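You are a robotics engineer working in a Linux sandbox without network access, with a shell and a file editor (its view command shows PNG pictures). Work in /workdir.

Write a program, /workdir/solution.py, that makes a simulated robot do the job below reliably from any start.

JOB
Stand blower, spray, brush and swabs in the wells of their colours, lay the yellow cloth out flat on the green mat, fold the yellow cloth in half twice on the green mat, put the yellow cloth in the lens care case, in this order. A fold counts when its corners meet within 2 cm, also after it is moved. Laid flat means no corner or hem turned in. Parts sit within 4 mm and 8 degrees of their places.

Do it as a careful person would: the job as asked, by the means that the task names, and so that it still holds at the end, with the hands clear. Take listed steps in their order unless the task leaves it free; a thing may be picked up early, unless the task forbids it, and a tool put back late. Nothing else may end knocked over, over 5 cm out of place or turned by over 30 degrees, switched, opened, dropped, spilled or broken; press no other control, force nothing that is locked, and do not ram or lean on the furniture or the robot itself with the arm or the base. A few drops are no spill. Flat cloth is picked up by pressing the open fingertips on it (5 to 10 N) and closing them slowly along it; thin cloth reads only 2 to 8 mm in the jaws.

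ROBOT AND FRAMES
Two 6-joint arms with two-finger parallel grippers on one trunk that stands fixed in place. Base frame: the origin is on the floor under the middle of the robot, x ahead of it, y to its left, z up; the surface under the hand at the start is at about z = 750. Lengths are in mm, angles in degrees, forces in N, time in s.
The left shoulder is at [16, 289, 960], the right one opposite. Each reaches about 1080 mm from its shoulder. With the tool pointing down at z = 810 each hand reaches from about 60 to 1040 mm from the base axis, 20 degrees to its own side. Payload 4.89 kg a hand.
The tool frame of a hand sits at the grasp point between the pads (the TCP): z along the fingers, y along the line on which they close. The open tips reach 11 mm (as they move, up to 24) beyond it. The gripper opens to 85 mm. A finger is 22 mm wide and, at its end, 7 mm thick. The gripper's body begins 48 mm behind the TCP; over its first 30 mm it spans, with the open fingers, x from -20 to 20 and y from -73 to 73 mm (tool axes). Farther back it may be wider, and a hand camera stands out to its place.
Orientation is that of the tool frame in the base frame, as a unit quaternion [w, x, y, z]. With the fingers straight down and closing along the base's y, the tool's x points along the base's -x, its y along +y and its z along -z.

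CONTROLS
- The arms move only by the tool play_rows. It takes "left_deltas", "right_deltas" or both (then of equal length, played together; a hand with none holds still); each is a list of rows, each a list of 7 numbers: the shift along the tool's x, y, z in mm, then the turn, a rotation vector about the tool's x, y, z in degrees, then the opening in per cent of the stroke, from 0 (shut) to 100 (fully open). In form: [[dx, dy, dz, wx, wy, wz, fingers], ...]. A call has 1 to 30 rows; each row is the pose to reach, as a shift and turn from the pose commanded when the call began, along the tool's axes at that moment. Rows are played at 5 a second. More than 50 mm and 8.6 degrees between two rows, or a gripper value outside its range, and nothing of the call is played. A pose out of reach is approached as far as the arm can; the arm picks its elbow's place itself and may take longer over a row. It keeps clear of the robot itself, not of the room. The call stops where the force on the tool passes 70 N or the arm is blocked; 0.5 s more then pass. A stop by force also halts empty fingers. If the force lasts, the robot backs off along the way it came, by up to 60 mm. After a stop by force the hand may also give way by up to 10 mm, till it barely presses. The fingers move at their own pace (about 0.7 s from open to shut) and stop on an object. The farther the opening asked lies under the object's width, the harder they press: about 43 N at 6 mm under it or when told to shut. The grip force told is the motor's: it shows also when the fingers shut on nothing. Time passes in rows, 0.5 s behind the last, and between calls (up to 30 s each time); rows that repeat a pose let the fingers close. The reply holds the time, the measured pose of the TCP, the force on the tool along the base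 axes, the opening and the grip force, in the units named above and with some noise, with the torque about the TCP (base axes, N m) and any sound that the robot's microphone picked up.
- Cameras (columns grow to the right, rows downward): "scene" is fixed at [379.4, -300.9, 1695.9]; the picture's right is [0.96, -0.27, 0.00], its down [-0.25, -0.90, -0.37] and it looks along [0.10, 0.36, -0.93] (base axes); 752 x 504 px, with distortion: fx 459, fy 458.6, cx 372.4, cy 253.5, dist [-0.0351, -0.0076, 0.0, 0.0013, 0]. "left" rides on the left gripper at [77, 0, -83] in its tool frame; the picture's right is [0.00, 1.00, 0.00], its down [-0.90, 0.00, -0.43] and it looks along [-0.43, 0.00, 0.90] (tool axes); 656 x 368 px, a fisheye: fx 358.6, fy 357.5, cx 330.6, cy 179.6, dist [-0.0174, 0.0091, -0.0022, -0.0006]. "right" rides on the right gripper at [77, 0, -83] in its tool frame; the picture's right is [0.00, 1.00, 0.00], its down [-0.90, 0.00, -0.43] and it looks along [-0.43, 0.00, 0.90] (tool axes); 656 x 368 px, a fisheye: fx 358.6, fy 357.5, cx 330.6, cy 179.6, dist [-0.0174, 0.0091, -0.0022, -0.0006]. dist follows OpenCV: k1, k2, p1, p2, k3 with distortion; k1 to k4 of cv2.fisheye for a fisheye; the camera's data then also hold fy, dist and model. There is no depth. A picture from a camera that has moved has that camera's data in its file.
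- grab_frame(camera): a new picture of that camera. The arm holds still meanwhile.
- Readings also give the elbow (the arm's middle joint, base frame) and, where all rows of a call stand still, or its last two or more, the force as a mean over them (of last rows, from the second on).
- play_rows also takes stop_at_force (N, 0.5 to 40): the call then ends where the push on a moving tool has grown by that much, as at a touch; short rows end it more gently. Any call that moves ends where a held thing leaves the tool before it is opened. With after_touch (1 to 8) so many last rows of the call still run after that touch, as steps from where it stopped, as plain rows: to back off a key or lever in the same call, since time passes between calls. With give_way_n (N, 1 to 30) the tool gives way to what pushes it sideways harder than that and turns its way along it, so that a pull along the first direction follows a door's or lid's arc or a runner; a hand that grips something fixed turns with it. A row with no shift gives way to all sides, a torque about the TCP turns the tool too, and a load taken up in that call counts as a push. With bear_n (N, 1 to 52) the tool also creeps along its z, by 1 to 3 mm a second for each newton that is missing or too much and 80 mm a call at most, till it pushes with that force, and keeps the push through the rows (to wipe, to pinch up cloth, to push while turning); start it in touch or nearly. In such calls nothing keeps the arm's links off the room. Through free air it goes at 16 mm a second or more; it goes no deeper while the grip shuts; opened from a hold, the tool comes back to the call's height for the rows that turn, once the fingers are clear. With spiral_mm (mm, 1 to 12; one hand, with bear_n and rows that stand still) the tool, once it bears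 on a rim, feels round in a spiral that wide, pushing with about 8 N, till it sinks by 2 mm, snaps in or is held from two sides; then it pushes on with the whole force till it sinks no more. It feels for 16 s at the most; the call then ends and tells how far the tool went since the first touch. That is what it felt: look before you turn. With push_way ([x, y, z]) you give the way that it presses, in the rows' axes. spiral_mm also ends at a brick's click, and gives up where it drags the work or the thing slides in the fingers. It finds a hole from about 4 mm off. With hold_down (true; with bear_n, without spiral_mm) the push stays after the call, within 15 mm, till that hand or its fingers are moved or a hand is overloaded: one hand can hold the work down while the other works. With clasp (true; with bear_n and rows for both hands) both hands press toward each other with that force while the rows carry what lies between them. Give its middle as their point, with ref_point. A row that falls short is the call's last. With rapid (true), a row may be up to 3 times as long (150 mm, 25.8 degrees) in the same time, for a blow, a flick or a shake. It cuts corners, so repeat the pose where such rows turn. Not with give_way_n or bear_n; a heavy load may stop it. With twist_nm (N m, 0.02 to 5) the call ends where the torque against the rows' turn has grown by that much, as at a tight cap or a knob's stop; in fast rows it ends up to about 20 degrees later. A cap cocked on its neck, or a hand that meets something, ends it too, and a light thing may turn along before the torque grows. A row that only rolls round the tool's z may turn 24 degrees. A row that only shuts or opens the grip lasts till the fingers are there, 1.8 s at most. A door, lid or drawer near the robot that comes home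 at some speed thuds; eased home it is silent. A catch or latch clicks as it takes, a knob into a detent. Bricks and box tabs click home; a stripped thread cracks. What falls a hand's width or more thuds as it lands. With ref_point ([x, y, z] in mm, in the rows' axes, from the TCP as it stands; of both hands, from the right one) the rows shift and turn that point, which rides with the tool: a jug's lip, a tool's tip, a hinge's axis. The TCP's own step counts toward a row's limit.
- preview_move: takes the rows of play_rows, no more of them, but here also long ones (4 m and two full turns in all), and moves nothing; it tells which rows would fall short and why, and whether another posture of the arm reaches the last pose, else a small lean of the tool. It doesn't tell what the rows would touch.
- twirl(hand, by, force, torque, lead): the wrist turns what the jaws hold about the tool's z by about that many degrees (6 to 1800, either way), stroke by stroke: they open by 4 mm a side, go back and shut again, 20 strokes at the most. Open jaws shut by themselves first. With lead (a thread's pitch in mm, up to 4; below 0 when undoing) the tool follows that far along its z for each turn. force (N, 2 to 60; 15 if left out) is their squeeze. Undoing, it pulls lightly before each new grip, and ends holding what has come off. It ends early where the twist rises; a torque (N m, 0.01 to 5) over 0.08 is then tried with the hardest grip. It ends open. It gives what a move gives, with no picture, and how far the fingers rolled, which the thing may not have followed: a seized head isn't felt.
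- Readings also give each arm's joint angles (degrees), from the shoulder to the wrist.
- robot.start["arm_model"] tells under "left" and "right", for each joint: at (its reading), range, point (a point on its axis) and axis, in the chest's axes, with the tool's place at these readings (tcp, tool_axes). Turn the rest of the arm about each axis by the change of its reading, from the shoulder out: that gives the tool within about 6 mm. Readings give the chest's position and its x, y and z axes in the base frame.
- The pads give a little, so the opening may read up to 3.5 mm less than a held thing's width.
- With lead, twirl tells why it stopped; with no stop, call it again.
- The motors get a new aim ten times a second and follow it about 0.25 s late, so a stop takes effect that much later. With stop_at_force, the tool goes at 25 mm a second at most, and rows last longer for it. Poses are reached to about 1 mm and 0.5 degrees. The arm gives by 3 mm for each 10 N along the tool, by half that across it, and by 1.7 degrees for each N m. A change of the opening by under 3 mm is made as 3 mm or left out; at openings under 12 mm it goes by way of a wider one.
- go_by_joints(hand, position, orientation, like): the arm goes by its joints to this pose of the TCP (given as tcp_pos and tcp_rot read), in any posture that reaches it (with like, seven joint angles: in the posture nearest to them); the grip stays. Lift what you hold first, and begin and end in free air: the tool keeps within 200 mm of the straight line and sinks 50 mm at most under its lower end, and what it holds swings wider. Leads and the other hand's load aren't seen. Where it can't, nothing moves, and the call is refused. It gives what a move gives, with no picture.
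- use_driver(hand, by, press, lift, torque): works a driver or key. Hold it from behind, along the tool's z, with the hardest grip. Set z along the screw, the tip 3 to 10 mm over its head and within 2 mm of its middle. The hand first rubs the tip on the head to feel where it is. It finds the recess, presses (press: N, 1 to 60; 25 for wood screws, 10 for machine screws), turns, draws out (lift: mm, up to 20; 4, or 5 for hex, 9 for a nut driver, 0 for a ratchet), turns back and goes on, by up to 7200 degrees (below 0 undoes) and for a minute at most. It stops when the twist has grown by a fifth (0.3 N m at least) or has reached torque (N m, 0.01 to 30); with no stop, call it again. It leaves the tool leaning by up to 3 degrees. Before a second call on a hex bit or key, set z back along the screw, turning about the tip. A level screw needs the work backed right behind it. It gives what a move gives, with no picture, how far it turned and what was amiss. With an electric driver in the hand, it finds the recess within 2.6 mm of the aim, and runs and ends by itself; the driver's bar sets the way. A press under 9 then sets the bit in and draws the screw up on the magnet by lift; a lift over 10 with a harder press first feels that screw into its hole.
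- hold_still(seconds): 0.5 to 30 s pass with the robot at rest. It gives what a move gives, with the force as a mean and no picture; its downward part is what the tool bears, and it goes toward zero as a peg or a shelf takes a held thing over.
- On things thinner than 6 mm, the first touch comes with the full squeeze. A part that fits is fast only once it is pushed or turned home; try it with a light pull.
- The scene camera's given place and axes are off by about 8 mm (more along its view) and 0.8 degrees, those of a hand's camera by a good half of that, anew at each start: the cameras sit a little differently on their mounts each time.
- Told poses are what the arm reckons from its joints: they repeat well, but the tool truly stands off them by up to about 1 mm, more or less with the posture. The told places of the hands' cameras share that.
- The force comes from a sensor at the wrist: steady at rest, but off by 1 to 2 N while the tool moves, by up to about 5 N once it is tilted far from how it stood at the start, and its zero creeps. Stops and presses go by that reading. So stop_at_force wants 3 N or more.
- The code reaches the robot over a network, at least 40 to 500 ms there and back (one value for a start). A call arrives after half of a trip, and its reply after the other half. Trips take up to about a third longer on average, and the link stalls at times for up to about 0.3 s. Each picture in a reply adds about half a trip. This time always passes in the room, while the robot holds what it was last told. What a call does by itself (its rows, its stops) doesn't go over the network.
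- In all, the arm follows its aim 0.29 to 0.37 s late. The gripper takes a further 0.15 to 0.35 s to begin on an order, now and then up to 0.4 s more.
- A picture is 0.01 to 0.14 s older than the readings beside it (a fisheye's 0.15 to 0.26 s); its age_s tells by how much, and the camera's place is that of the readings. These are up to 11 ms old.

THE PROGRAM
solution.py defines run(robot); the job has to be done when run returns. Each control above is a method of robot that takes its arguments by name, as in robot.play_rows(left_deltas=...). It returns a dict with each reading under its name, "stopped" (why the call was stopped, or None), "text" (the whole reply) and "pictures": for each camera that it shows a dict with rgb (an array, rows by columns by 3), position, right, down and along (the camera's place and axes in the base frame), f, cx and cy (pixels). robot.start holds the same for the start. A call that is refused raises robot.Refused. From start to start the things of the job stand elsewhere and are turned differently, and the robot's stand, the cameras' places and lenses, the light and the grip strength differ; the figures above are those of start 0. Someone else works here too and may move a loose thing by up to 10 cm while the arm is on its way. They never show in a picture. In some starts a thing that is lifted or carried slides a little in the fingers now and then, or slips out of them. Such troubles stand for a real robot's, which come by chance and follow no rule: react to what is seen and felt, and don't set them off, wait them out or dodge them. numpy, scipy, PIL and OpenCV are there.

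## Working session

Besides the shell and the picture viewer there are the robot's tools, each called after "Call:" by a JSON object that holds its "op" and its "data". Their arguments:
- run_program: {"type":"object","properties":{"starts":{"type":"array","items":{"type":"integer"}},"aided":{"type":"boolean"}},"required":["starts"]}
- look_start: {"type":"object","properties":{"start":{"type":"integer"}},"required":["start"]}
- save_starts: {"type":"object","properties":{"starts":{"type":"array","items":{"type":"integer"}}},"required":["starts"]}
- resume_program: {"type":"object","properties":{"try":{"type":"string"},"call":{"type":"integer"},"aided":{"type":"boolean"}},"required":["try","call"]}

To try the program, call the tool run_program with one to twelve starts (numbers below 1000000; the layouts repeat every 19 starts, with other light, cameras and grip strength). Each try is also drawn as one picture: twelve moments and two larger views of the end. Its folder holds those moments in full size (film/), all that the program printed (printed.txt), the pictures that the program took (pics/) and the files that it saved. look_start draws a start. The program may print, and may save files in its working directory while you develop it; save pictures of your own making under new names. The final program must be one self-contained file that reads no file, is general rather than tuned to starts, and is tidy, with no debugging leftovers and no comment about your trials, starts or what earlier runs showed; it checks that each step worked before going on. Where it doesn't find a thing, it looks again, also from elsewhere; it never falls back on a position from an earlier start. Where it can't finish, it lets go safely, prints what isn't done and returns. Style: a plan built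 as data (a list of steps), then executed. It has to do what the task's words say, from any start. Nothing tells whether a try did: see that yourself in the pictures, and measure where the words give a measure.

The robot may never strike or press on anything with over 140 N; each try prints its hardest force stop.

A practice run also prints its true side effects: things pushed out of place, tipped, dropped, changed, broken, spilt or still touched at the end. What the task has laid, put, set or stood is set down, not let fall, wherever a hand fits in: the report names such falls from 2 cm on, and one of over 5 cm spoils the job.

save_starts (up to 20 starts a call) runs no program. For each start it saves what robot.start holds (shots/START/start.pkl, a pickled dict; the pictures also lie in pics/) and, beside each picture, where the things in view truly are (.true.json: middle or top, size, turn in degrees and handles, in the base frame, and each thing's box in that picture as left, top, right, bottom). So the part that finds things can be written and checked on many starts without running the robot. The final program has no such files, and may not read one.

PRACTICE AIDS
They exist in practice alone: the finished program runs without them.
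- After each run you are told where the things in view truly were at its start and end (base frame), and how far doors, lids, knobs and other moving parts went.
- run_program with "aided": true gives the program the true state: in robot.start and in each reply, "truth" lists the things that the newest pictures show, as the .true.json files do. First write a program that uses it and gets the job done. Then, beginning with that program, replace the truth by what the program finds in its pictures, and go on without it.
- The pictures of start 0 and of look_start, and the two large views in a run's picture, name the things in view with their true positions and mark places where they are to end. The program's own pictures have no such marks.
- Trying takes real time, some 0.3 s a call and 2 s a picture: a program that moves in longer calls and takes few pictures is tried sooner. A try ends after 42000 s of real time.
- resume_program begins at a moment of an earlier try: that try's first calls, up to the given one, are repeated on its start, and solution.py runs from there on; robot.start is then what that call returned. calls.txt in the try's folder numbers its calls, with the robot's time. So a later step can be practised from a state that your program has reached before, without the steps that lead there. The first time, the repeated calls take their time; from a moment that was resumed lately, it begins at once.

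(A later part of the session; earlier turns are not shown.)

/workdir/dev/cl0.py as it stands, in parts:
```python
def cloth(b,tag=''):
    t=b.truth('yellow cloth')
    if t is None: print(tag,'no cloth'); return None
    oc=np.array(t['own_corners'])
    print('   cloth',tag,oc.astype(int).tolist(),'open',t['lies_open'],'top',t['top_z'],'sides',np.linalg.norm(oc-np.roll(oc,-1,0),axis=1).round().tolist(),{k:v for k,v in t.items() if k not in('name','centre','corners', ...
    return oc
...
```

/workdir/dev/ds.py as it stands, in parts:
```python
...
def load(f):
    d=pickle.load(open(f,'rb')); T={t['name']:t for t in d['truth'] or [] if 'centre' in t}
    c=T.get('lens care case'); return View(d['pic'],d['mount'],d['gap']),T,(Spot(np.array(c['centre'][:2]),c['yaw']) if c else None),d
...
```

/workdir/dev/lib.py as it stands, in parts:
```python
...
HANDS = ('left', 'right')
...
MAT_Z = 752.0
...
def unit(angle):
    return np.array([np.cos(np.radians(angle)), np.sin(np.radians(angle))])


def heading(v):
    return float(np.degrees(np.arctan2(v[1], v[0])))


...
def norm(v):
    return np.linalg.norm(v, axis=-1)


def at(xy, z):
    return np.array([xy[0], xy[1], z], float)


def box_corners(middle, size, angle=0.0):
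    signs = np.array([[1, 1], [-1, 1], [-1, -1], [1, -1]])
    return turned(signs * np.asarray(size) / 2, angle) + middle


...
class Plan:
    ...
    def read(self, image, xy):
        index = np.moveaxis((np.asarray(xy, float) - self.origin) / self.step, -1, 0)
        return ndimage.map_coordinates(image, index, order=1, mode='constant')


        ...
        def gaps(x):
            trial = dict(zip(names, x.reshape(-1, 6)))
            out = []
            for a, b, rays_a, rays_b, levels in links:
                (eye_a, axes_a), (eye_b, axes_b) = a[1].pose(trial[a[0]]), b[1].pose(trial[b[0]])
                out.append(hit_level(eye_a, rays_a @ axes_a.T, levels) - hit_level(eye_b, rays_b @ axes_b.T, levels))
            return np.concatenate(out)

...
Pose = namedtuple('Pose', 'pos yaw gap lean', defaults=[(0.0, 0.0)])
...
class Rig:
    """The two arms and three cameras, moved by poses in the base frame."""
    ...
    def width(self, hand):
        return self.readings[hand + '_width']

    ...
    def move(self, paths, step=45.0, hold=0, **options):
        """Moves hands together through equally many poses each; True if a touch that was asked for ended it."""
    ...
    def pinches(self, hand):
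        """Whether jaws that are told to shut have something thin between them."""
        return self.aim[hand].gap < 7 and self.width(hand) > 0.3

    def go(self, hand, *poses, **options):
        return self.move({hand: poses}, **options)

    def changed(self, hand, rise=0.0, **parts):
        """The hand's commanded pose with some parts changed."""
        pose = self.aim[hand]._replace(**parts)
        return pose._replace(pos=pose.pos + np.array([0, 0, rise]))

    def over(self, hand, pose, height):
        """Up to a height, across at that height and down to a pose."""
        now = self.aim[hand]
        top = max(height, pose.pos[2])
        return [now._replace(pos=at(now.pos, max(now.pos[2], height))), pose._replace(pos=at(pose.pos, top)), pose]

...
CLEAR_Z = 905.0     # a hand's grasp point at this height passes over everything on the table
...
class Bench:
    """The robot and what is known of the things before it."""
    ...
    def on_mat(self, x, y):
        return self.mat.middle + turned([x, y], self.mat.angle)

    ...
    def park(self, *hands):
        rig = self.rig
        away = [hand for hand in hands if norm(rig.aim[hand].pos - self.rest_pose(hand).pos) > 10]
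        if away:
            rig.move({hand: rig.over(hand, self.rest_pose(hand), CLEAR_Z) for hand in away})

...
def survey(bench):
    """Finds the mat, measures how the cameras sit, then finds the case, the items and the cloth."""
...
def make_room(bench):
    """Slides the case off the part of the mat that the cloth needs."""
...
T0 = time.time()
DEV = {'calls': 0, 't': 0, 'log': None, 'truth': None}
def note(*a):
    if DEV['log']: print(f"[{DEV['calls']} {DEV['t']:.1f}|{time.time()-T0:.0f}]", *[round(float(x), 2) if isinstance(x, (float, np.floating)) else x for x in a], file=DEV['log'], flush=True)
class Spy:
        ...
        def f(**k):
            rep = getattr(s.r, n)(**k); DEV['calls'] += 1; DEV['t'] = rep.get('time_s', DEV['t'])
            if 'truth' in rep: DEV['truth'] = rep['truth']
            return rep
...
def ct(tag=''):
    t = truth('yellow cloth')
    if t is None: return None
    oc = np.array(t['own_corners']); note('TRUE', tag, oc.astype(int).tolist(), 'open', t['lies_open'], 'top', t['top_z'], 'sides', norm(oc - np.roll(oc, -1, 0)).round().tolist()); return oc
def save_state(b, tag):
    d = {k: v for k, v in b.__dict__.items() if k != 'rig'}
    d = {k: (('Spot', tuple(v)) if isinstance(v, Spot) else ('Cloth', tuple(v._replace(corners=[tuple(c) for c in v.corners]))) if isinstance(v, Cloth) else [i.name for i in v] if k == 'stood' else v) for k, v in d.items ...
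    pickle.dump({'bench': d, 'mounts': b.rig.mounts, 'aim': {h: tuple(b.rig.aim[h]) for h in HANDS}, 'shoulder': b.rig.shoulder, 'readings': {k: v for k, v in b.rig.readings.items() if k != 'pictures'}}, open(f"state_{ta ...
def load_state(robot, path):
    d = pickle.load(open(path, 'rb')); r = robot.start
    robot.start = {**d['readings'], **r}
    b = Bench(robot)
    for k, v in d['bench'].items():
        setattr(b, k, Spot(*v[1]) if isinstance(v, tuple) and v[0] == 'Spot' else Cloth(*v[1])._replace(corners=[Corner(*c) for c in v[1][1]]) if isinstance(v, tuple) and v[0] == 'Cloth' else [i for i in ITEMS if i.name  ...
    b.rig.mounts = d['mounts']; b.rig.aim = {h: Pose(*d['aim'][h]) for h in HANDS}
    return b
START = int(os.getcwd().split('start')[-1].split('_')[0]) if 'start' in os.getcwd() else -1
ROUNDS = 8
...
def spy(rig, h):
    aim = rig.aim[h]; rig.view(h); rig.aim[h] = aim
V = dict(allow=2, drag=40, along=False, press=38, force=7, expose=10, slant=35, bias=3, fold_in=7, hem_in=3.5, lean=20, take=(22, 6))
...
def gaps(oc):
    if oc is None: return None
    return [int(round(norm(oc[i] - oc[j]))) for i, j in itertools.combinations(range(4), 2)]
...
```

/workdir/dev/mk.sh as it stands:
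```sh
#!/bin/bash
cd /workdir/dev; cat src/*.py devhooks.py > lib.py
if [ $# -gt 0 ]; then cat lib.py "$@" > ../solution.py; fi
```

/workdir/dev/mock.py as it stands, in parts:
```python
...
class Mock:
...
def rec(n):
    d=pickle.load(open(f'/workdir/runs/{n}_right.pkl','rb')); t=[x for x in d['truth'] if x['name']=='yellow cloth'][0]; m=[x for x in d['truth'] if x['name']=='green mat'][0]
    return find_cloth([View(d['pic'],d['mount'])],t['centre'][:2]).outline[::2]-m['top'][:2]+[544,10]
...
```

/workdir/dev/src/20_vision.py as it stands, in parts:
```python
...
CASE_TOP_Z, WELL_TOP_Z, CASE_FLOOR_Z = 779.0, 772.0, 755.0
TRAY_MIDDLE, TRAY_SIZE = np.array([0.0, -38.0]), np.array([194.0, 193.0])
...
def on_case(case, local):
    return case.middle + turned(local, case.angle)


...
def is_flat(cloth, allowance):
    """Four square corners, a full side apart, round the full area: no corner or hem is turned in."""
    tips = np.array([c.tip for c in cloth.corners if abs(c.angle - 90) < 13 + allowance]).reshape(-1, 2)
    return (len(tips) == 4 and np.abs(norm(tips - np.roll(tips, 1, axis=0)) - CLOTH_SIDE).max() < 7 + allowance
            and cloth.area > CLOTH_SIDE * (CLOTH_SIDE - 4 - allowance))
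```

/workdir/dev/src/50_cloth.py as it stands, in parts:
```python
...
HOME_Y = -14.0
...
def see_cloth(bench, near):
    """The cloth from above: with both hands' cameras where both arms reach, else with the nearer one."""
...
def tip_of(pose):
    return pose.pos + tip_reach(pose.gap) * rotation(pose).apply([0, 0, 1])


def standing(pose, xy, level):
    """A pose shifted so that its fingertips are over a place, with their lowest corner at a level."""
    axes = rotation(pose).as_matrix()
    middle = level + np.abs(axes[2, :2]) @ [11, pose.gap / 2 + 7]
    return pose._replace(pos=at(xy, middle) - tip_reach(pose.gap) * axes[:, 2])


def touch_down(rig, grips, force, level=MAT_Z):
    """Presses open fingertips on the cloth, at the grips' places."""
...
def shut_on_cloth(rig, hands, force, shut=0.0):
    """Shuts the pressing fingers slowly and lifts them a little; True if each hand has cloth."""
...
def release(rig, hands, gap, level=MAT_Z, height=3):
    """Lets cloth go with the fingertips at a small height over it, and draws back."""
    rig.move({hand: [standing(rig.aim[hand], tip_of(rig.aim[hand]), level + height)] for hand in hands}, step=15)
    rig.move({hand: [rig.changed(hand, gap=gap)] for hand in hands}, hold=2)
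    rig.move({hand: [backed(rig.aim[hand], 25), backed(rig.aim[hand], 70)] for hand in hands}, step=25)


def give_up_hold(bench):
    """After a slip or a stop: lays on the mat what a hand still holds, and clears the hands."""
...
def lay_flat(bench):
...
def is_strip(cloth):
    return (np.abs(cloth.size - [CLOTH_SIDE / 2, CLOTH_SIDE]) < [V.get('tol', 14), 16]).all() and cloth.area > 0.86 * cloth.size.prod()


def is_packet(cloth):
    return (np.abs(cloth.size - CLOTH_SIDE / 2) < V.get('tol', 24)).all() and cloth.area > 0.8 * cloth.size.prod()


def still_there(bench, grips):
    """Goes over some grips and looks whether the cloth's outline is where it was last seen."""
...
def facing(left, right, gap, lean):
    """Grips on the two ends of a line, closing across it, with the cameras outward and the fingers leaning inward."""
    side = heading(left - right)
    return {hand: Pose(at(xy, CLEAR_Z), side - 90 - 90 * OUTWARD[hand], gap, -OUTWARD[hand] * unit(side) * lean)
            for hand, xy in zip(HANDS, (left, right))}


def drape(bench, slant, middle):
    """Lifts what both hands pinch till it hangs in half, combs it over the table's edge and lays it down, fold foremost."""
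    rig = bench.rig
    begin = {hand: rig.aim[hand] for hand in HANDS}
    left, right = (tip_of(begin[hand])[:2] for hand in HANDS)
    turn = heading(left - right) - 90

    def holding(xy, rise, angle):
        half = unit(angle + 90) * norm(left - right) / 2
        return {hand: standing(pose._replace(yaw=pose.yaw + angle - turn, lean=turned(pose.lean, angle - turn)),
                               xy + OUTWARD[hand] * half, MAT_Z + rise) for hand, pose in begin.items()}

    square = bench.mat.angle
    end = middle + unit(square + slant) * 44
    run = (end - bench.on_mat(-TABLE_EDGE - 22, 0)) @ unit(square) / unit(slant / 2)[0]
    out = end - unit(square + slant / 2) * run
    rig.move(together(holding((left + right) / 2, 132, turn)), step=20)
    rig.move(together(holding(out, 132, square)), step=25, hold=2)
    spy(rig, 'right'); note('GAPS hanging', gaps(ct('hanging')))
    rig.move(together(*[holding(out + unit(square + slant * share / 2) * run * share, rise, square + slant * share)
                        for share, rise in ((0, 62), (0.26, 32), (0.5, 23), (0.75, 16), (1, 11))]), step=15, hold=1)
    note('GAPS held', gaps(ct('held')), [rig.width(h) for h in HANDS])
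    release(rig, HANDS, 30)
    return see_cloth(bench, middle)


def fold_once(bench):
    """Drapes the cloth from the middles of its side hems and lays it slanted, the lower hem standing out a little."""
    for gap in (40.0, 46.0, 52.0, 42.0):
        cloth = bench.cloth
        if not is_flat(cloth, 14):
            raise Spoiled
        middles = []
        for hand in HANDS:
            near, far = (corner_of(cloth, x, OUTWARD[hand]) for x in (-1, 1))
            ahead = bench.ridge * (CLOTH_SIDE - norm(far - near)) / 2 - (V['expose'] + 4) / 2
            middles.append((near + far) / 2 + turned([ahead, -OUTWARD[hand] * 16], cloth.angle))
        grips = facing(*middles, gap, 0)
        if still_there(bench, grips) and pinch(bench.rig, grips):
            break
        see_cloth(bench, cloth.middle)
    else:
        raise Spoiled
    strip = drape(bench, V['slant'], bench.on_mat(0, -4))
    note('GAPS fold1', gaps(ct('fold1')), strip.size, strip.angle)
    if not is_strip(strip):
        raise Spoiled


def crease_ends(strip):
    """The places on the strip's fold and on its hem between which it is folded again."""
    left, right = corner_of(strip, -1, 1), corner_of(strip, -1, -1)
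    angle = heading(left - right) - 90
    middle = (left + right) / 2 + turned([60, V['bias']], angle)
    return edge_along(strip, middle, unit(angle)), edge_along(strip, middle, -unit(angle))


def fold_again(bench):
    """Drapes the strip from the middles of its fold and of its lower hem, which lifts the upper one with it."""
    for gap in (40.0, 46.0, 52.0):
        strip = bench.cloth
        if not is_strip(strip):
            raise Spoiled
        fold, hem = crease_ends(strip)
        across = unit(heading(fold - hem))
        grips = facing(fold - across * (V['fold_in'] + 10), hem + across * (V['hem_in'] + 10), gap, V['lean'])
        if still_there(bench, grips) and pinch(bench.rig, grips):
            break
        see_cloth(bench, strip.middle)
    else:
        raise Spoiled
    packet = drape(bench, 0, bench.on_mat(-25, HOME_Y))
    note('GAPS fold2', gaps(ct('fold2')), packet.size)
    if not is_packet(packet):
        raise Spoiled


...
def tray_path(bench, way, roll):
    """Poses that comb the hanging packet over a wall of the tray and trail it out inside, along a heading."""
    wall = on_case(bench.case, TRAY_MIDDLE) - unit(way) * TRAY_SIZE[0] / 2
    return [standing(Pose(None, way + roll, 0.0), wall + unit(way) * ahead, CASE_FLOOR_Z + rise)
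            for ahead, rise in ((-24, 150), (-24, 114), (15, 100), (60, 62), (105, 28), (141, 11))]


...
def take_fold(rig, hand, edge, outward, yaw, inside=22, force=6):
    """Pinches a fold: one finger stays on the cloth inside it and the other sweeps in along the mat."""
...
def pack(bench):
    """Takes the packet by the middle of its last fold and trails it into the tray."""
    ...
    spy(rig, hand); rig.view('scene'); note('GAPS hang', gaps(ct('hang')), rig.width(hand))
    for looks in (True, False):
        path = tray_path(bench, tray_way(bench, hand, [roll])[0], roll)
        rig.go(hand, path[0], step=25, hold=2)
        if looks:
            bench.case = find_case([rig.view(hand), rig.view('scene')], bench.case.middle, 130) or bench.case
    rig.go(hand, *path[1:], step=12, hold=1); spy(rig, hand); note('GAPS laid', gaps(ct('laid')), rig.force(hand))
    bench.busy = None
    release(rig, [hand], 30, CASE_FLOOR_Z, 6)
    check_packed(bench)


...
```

```bash
cd /workdir/dev; python - <<'E'
p='src/50_cloth.py'; s=open(p).read()
s=s.replace("def drape(bench, slant, middle):","def drape(bench, slant, middle, thickness):")
s=s.replace("(0.75, 16), (1, 11))]), step=15, hold=1)","(0.75, 18), (1, 7 + thickness))]), step=15, hold=1)")
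s=s.replace("    release(rig, HANDS, 30)\n    return see_cloth(bench, middle)","    release(rig, HANDS, 30, height=thickness)\n    return see_cloth(bench, middle)")
s=s.replace("bench.on_mat(0, -4))","bench.on_mat(0, -4), 4)").replace("bench.on_mat(-25, HOME_Y))","bench.on_mat(-25, HOME_Y), 8)")
s=s.replace("(141, 11))]","(141, 14))]").replace("release(rig, [hand], 30, CASE_FLOOR_Z, 6)","release(rig, [hand], 30, CASE_FLOOR_Z, 9)")
open(p,'w').write(s)
E
cat > e19.py <<'E'
T1 = dict(kind='T', expose=10, hem_in=3.5, lean=20, slide=0, bias=3)
T2 = dict(kind='T', expose=12, hem_in=5, lean=30, slide=0, bias=3)
T3 = dict(kind='T', expose=7, hem_in=2, lean=20, slide=0, bias=3)
T4 = dict(kind='T', expose=0, hem_in=-4, lean=25, slide=12, bias=3)
S1 = dict(kind='S', expose=0, bias=8, slide=14)
BASE = dict(drag=40, along=False, press=38, force=7)
TABLE = {
 171: ([T1, S1], dict(BASE, take=(22, 6))),
 172: ([T2, T4], dict(BASE, press=26, drag=28, take=(14, 0))),
 173: ([S1, T1], dict(BASE, along=True, press=26, drag=28, take=(22, 6))),
 174: ([T1, T4], dict(BASE, force=12, take=(14, 0))),
 175: ([T1, S1], dict(BASE, force=4, take=(14, 4))),
 176: ([T4, T2], dict(BASE, drag=28, take=(22, 6))),
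 178: ([T3, S1], dict(BASE, along=True, press=16, drag=28, take=(14, 0))),
 179: ([S1, T2], dict(BASE, press=20, drag=28, take=(14, 4))),
 180: ([T2, S1], dict(BASE, take=(14, 4))),
 181: ([T4, T1], dict(BASE, along=True, press=40, force=10, take=(22, 6))),
 182: ([S1, T3], dict(BASE, drag=28, force=12, take=(14, 0))),
 183: ([T1, T2], dict(BASE, drag=28, take=(22, 6))),
}
class Late(BaseException): pass
_play = Rig.play
def _timed(s, rows, options):
    if time.time() - T0 > 4500: raise Late
    return _play(s, rows, options)
Rig.play = _timed
def hold_T(b, fold, hem, across):
    rig = b.rig; more = 11 * unit(V['lean'])[0]
    grips = facing(fold - across * (V['fold_in'] + more), hem + across * (V['hem_in'] + more), 40., V['lean'])
    still_there(b, grips); touch_down(rig, grips, 7); spy(rig, 'right'); ct('pressed')
    if V['slide']: rig.go('right', rig.changed('right', pos=rig.aim['right'].pos + at(across * V['slide'], 0)), step=3, hold=1, bear_n=6); spy(rig, 'right'); ct('slid')
    return shut_on_cloth(rig, HANDS, 7)
def hold_S(b, fold, hem, across):
    rig = b.rig; yaw = heading(across) - 90; b.park('left')
    touch_down(rig, {'right': Pose(at(hem + across * 9, CLEAR_Z), yaw, 34., across * 4)}, 5)
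    rig.go('right', rig.changed('right', pos=rig.aim['right'].pos + at(across * V['slide'], 0)), step=4, hold=1, bear_n=5); spy(rig, 'right')
    rig.go('right', *[rig.changed('right', gap=g) for g in (25, 17, 8, 0)], bear_n=5)
    p = rig.aim['right']; rig.go('right', rig.changed('right', 4), standing(p._replace(lean=across * 32), tip_of(p), MAT_Z + 4), step=10, hold=1); note('SCOOP', rig.width('right')); spy(rig, 'right')
    rig.go('left', *rig.over('left', Pose(at(fold + across * 25, 930), yaw, 34.), 960))
    take_fold(rig, 'left', fold, across, yaw)
    rig.move({h: [rig.changed(h, 10)] for h in HANDS}, hold=1)
    return all(rig.pinches(h) for h in HANDS)
def fold2(b, variants):
    rig = b.rig
    for k, variant in enumerate(variants):
        V.update(variant); note('FOLD2', variant)
        fold, hem = crease_ends(b.cloth); across = unit(heading(fold - hem)); note('ENDS', fold, hem)
        held = (hold_T if V['kind'] == 'T' else hold_S)(b, fold, hem, across)
        rig.move({h: [rig.changed(h, 45)] for h in HANDS}, step=15, hold=2); spy(rig, 'right'); spy(rig, 'left'); oc = ct('lifted')
        sides = np.sort(norm(oc - np.roll(oc, -1, 0))) if oc is not None else [0, 0, 0, 0]
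        both = sides[3] < 232; note('LIFT', held, both, sides, [rig.width(h) for h in HANDS])
        if held and (both or k == len(variants) - 1): break
        release(rig, HANDS, 40, height=4); see_cloth(b, b.cloth.middle); note('GAPS put back', gaps(ct('back')), b.cloth.size)
        if not is_strip(b.cloth): raise Spoiled
    else: raise Spoiled
    packet = drape(b, 0, b.on_mat(-25, HOME_Y), 8); note('GAPS fold2', gaps(ct('fold2')), packet.size)
    if not is_packet(packet): raise Spoiled
def run(robot):
    global ROUNDS
    b = Bench(Spy(robot)); variants, more = TABLE[START]; V.update(tol=36, **more); note('V', more); ROUNDS = 8
    try:
        survey(b); make_room(b)
        for cycle in range(3):
            try:
                try: lay_flat(b)
                except Trouble as e:
                    note('NOT FLAT', e)
                    if not is_flat(see_cloth(b, b.cloth.middle), 14): continue
                save_state(b, f'flat{cycle}'); V.update(variants[0]); fold_once(b); save_state(b, f'strip{cycle}')
                fold2(b, variants); save_state(b, f'packet{cycle}')
                pack(b); note('PACKED'); save_state(b, f'tray{cycle}')
            except (Spoiled, Slipped, Blocked, Trouble, robot.Refused) as e:
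                note('SETBACK', repr(e), traceback.format_exc()[-300:])
                if not isinstance(e, Spoiled): give_up_hold(b)
            variants = variants[::-1]
    except Late: note('LATE')
    except BaseException: note(traceback.format_exc()); print('exception')
E
./mk.sh e19.py
cat > /tmp/mk19.py <<'E'
import sys; sys.argv=['x','171']; sys.path.insert(0,'/workdir/dev')
from mock import *
exec(open('/workdir/dev/e19.py').read(), lib.__dict__)
path='/workdir/runs/007_start64/state_room.pkl'
def bench(shapes):
    m=Mock(shapes,pickle.load(open(path,'rb'))['readings']); b=load_state(Spy(m),path); b.rig.mounts={}; return b,m
lib.locate_case=lambda bench,hand,view=None: bench.case
lib.find_case=lambda *a: None
V0=dict(V)
def stage(f,shapes,pushes=()):
    b,m=bench(shapes); pushes=list(pushes); di=lib.smooth
    def d(*a): di(*a); m.shapes=pushes.pop(0)
    lib.smooth=d
    if f is not lay_flat: see_cloth(b,shapes[0].mean(0))
    f(b); lib.smooth=di; print('done',f.__name__,round(DEV['t']),end='; '); import shutil; shutil.copy('log.txt',f'log_{f.__name__}.txt')
for st in (171,173,176,178):
    vs,more=lib.TABLE[st]; V.update(V0); V.update(tol=36,**more); V.update(vs[0]); print('\n',st,end=' ')
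    stage(lay_flat,[rec('007_start64/v117'),rec('007_start49/v161'),box_corners([564,2],[232,246],2)],[[box_corners([545,2],[246,246],1)]])
    stage(fold_once,[box_corners([545,2],[246,246],1),box_corners([545,6],[128,246],35)])
    def f2(b): lib.fold2(b,vs)
    stage(f2,[box_corners([545,6],[128,246],35),box_corners([520,-4],[126,126],1)])
    b,m=bench([0]); tray=on_case(b.case,TRAY_MIDDLE)
    stage(pack,[box_corners([520,-4],[126,126],1),box_corners(tray,[126,126],b.case.angle)])
stage(fold_again,[box_corners([545,6],[128,246],35),box_corners([520,-4],[126,126],1)])
E
python /tmp/mk19.py; echo; cut -c1-200 /tmp/mock_start171/log_fold_again.txt | tail -22;  cut -c1-200 /tmp/mock_start171/log_pack.txt | tail -26
```

```text
 171 done lay_flat 94; done fold_once 34; done f2 36; done pack 39; 
 173 done lay_flat 90; done fold_once 34; done f2 49; done pack 39; 
 176 done lay_flat 93; done fold_once 34; done f2 38; done pack 39; 
 178 done lay_flat 90; done fold_once 34; done f2 36; done pack 38; done fold_again 35; 
[469 13.9|13] move None {'bear_n': 7} ('left', array([590.16,  41.51, 777.  ]), array([-0.1, -0.4, -0.1]), 39.99999999999999) ('right', array([492.47, -26.68, 777.  ]), array([ 0.1, -0.6, -0.6]), 39.9
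[470 15.4|13] move None {'bear_n': 7} ('left', array([590.16,  41.51, 777.  ]), array([-0.1, -0.4, -0.1]), 2.0) ('right', array([492.47, -26.68, 777.  ]), array([ 0.1, -0.6, -0.6]), 2.0)
[471 16.7|13] move None {} ('left', array([590.16,  41.51, 791.  ]), array([-0.1, -0.4, -0.1]), 2.0) ('right', array([492.47, -26.68, 791.  ]), array([ 0.1, -0.6, -0.6]), 2.0)
[471 16.7|13] PINCH [2.0, 2.0] [2.0, 2.0]
[472 18.8|13] move None {} ('left', array([590.16,  41.51, 912.29]), array([-0.1, -0.4, -0.1]), 2.0) ('right', array([492.47, -26.68, 912.29]), array([ 0.1, -0.6, -0.6]), 2.0)
[473 21.9|13] move None {} ('left', array([366.73,  54.24, 912.29]), array([-0.1, -0.4, -0.1]), 2.0) ('right', array([365.55, -64.28, 912.29]), array([ 0.1, -0.6, -0.6]), 2.0)
[474 21.9|13] view right
[474 21.9|13] TRUE hanging [[630, -200, 751], [580, -280, 751], [547, -411, 751], [713, -287, 755]] open 0.35 top 810.0 sides [94.0, 135.0, 207.0, 120.0]
[474 21.9|13] GAPS hanging [94, 227, 120, 135, 133, 207]
[475 27.0|13] move None {} ('left', array([561.73,  54.24, 795.29]), array([-0.1, -0.4, -0.1]), 2.0) ('right', array([560.55, -64.28, 795.29]), array([ 0.1, -0.6, -0.6]), 2.0)
[475 27.0|13] TRUE held [[630, -200, 751], [580, -280, 751], [547, -411, 751], [713, -287, 755]] open 0.35 top 810.0 sides [94.0, 135.0, 207.0, 120.0]
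[475 27.0|13] GAPS held [94, 227, 120, 135, 133, 207] [2.0, 2.0]
[476 27.9|13] move None {} ('left', array([561.73,  54.24, 788.29]), array([-0.1, -0.4, -0.1]), 2.0) ('right', array([560.55, -64.28, 788.29]), array([ 0.1, -0.6, -0.6]), 2.0)
[477 29.2|13] move None {} ('left', array([561.73,  54.24, 788.29]), array([-0.1, -0.4, -0.1]), 30.0) ('right', array([560.55, -64.28, 788.29]), array([ 0.1, -0.6, -0.6]), 30.0)
[478 30.7|13] move None {} ('left', array([561.73,  78.18, 854.07]), array([-0.1, -0.4, -0.1]), 30.0) ('right', array([560.55, -88.22, 854.07]), array([ 0.1, -0.6, -0.6]), 30.0)
[479 35.2|13] move None {} ('left', array([ 459.73,  125.39, 1118.97]), array([-0.1, -0.4, -0.1]), 85.0) ('right', array([ 458.55, -135.43, 1118.97]), array([ 0.1, -0.6, -0.6]), 85.0)
[480 35.2|13] view left
[481 35.2|13] view right
[481 35.2|14] TRUE seen [[630, -200, 751], [580, -280, 751], [547, -411, 751], [713, -287, 755]] open 0.35 top 810.0 sides [94.0, 135.0, 207.0, 120.0]
[481 35.2|14] outline area 0.27 [519.96  -3.98] [127.33 127.52] 0.87 [([458, -67], 91, 0.4, 216), ([584, -66], 88, 0.8, 141), ([581, 60], 91, 0.1, 264), ([455, 57], 88, 0.4, 311)]
[481 35.2|14] TRUE fold2 [[630, -200, 751], [580, -280, 751], [547, -411, 751], [713, -287, 755]] open 0.35 top 810.0 sides [94.0, 135.0, 207.0, 120.0]
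[481 35.2|14] GAPS fold2 [94, 227, 120, 135, 133, 207] [127.33 127.52]
[446 17.3|12] move None {} ('left', array([570.02,  -3.4 , 782.68]), array([-0.1, -0.4, -0.1]), 2.0)
[446 17.3|12] FOLD PINCH 2.0 [570.02  -3.4  782.68]
[447 20.4|12] move None {} ('left', array([525.02,  -4.1 , 926.  ]), array([-0.1, -0.4, -0.1]), 2.0)
[448 20.4|13] view left
[449 20.4|13] view scene
[449 20.4|13] TRUE hang [[630, -200, 751], [580, -280, 751], [547, -411, 751], [713, -287, 755]] open 0.35 top 810.0 sides [94.0, 135.0, 207.0, 120.0]
[449 20.4|13] GAPS hang [94, 227, 120, 135, 133, 207] 2.0
[449 20.4|13] ways [[23.0, -19.0, 90.0]]
[450 24.3|13] move None {} ('left', array([432.79, 328.83, 929.  ]), array([-0.1, -0.4, -0.1]), 2.0)
[451 24.3|13] view left
[452 24.3|13] view scene
[452 24.3|13] ways [[23.0, -19.0, 90.0]]
[453 25.6|13] move None {} ('left', array([432.79, 328.83, 929.  ]), array([-0.1, -0.4, -0.1]), 2.0)
[454 30.7|13] move None {} ('left', array([588.97, 275.59, 793.  ]), array([-0.1, -0.4, -0.1]), 2.0)
[455 30.7|13] view left
[455 30.7|13] TRUE laid [[630, -200, 751], [580, -280, 751], [547, -411, 751], [713, -287, 755]] open 0.35 top 810.0 sides [94.0, 135.0, 207.0, 120.0]
[455 30.7|13] GAPS laid [94, 227, 120, 135, 133, 207] [-0.1 -0.4 -0.1]
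[456 31.6|13] move None {} ('left', array([588.97, 275.59, 788.  ]), array([-0.1, -0.4, -0.1]), 2.0)
[457 32.9|13] move None {} ('left', array([588.97, 275.59, 788.  ]), array([-0.1, -0.4, -0.1]), 30.0)
[458 34.2|13] move None {} ('left', array([588.97, 275.59, 858.  ]), array([-0.1, -0.4, -0.1]), 30.0)
[459 37.7|13] move None {} ('left', array([525.32, 289.78, 997.  ]), array([-0.1, -0.4, -0.1]), 85.0)
[460 37.7|13] view left
[460 37.7|13] TRUE seen [[630, -200, 751], [580, -280, 751], [547, -411, 751], [713, -287, 755]] open 0.35 top 810.0 sides [94.0, 135.0, 207.0, 120.0]
[460 37.7|13] outline area 0.26 [546.37 289.61] [125.68 125.61] -18.77 [([467, 250], 90, -0.0, 479), ([585, 210], 91, -0.0, 413), ([625, 328], 90, -0.0, 528), ([507, 369], 89, -0.1, 582)]
[460 37.7|13] TRUE tray [[630, -200, 751], [580, -280, 751], [547, -411, 751], [713, -287, 755]] open 0.35 top 810.0 sides [94.0, 135.0, 207.0, 120.0]
[460 37.7|13] GAPS tray [94, 227, 120, 135, 133, 207] [125.68 125.61]
```

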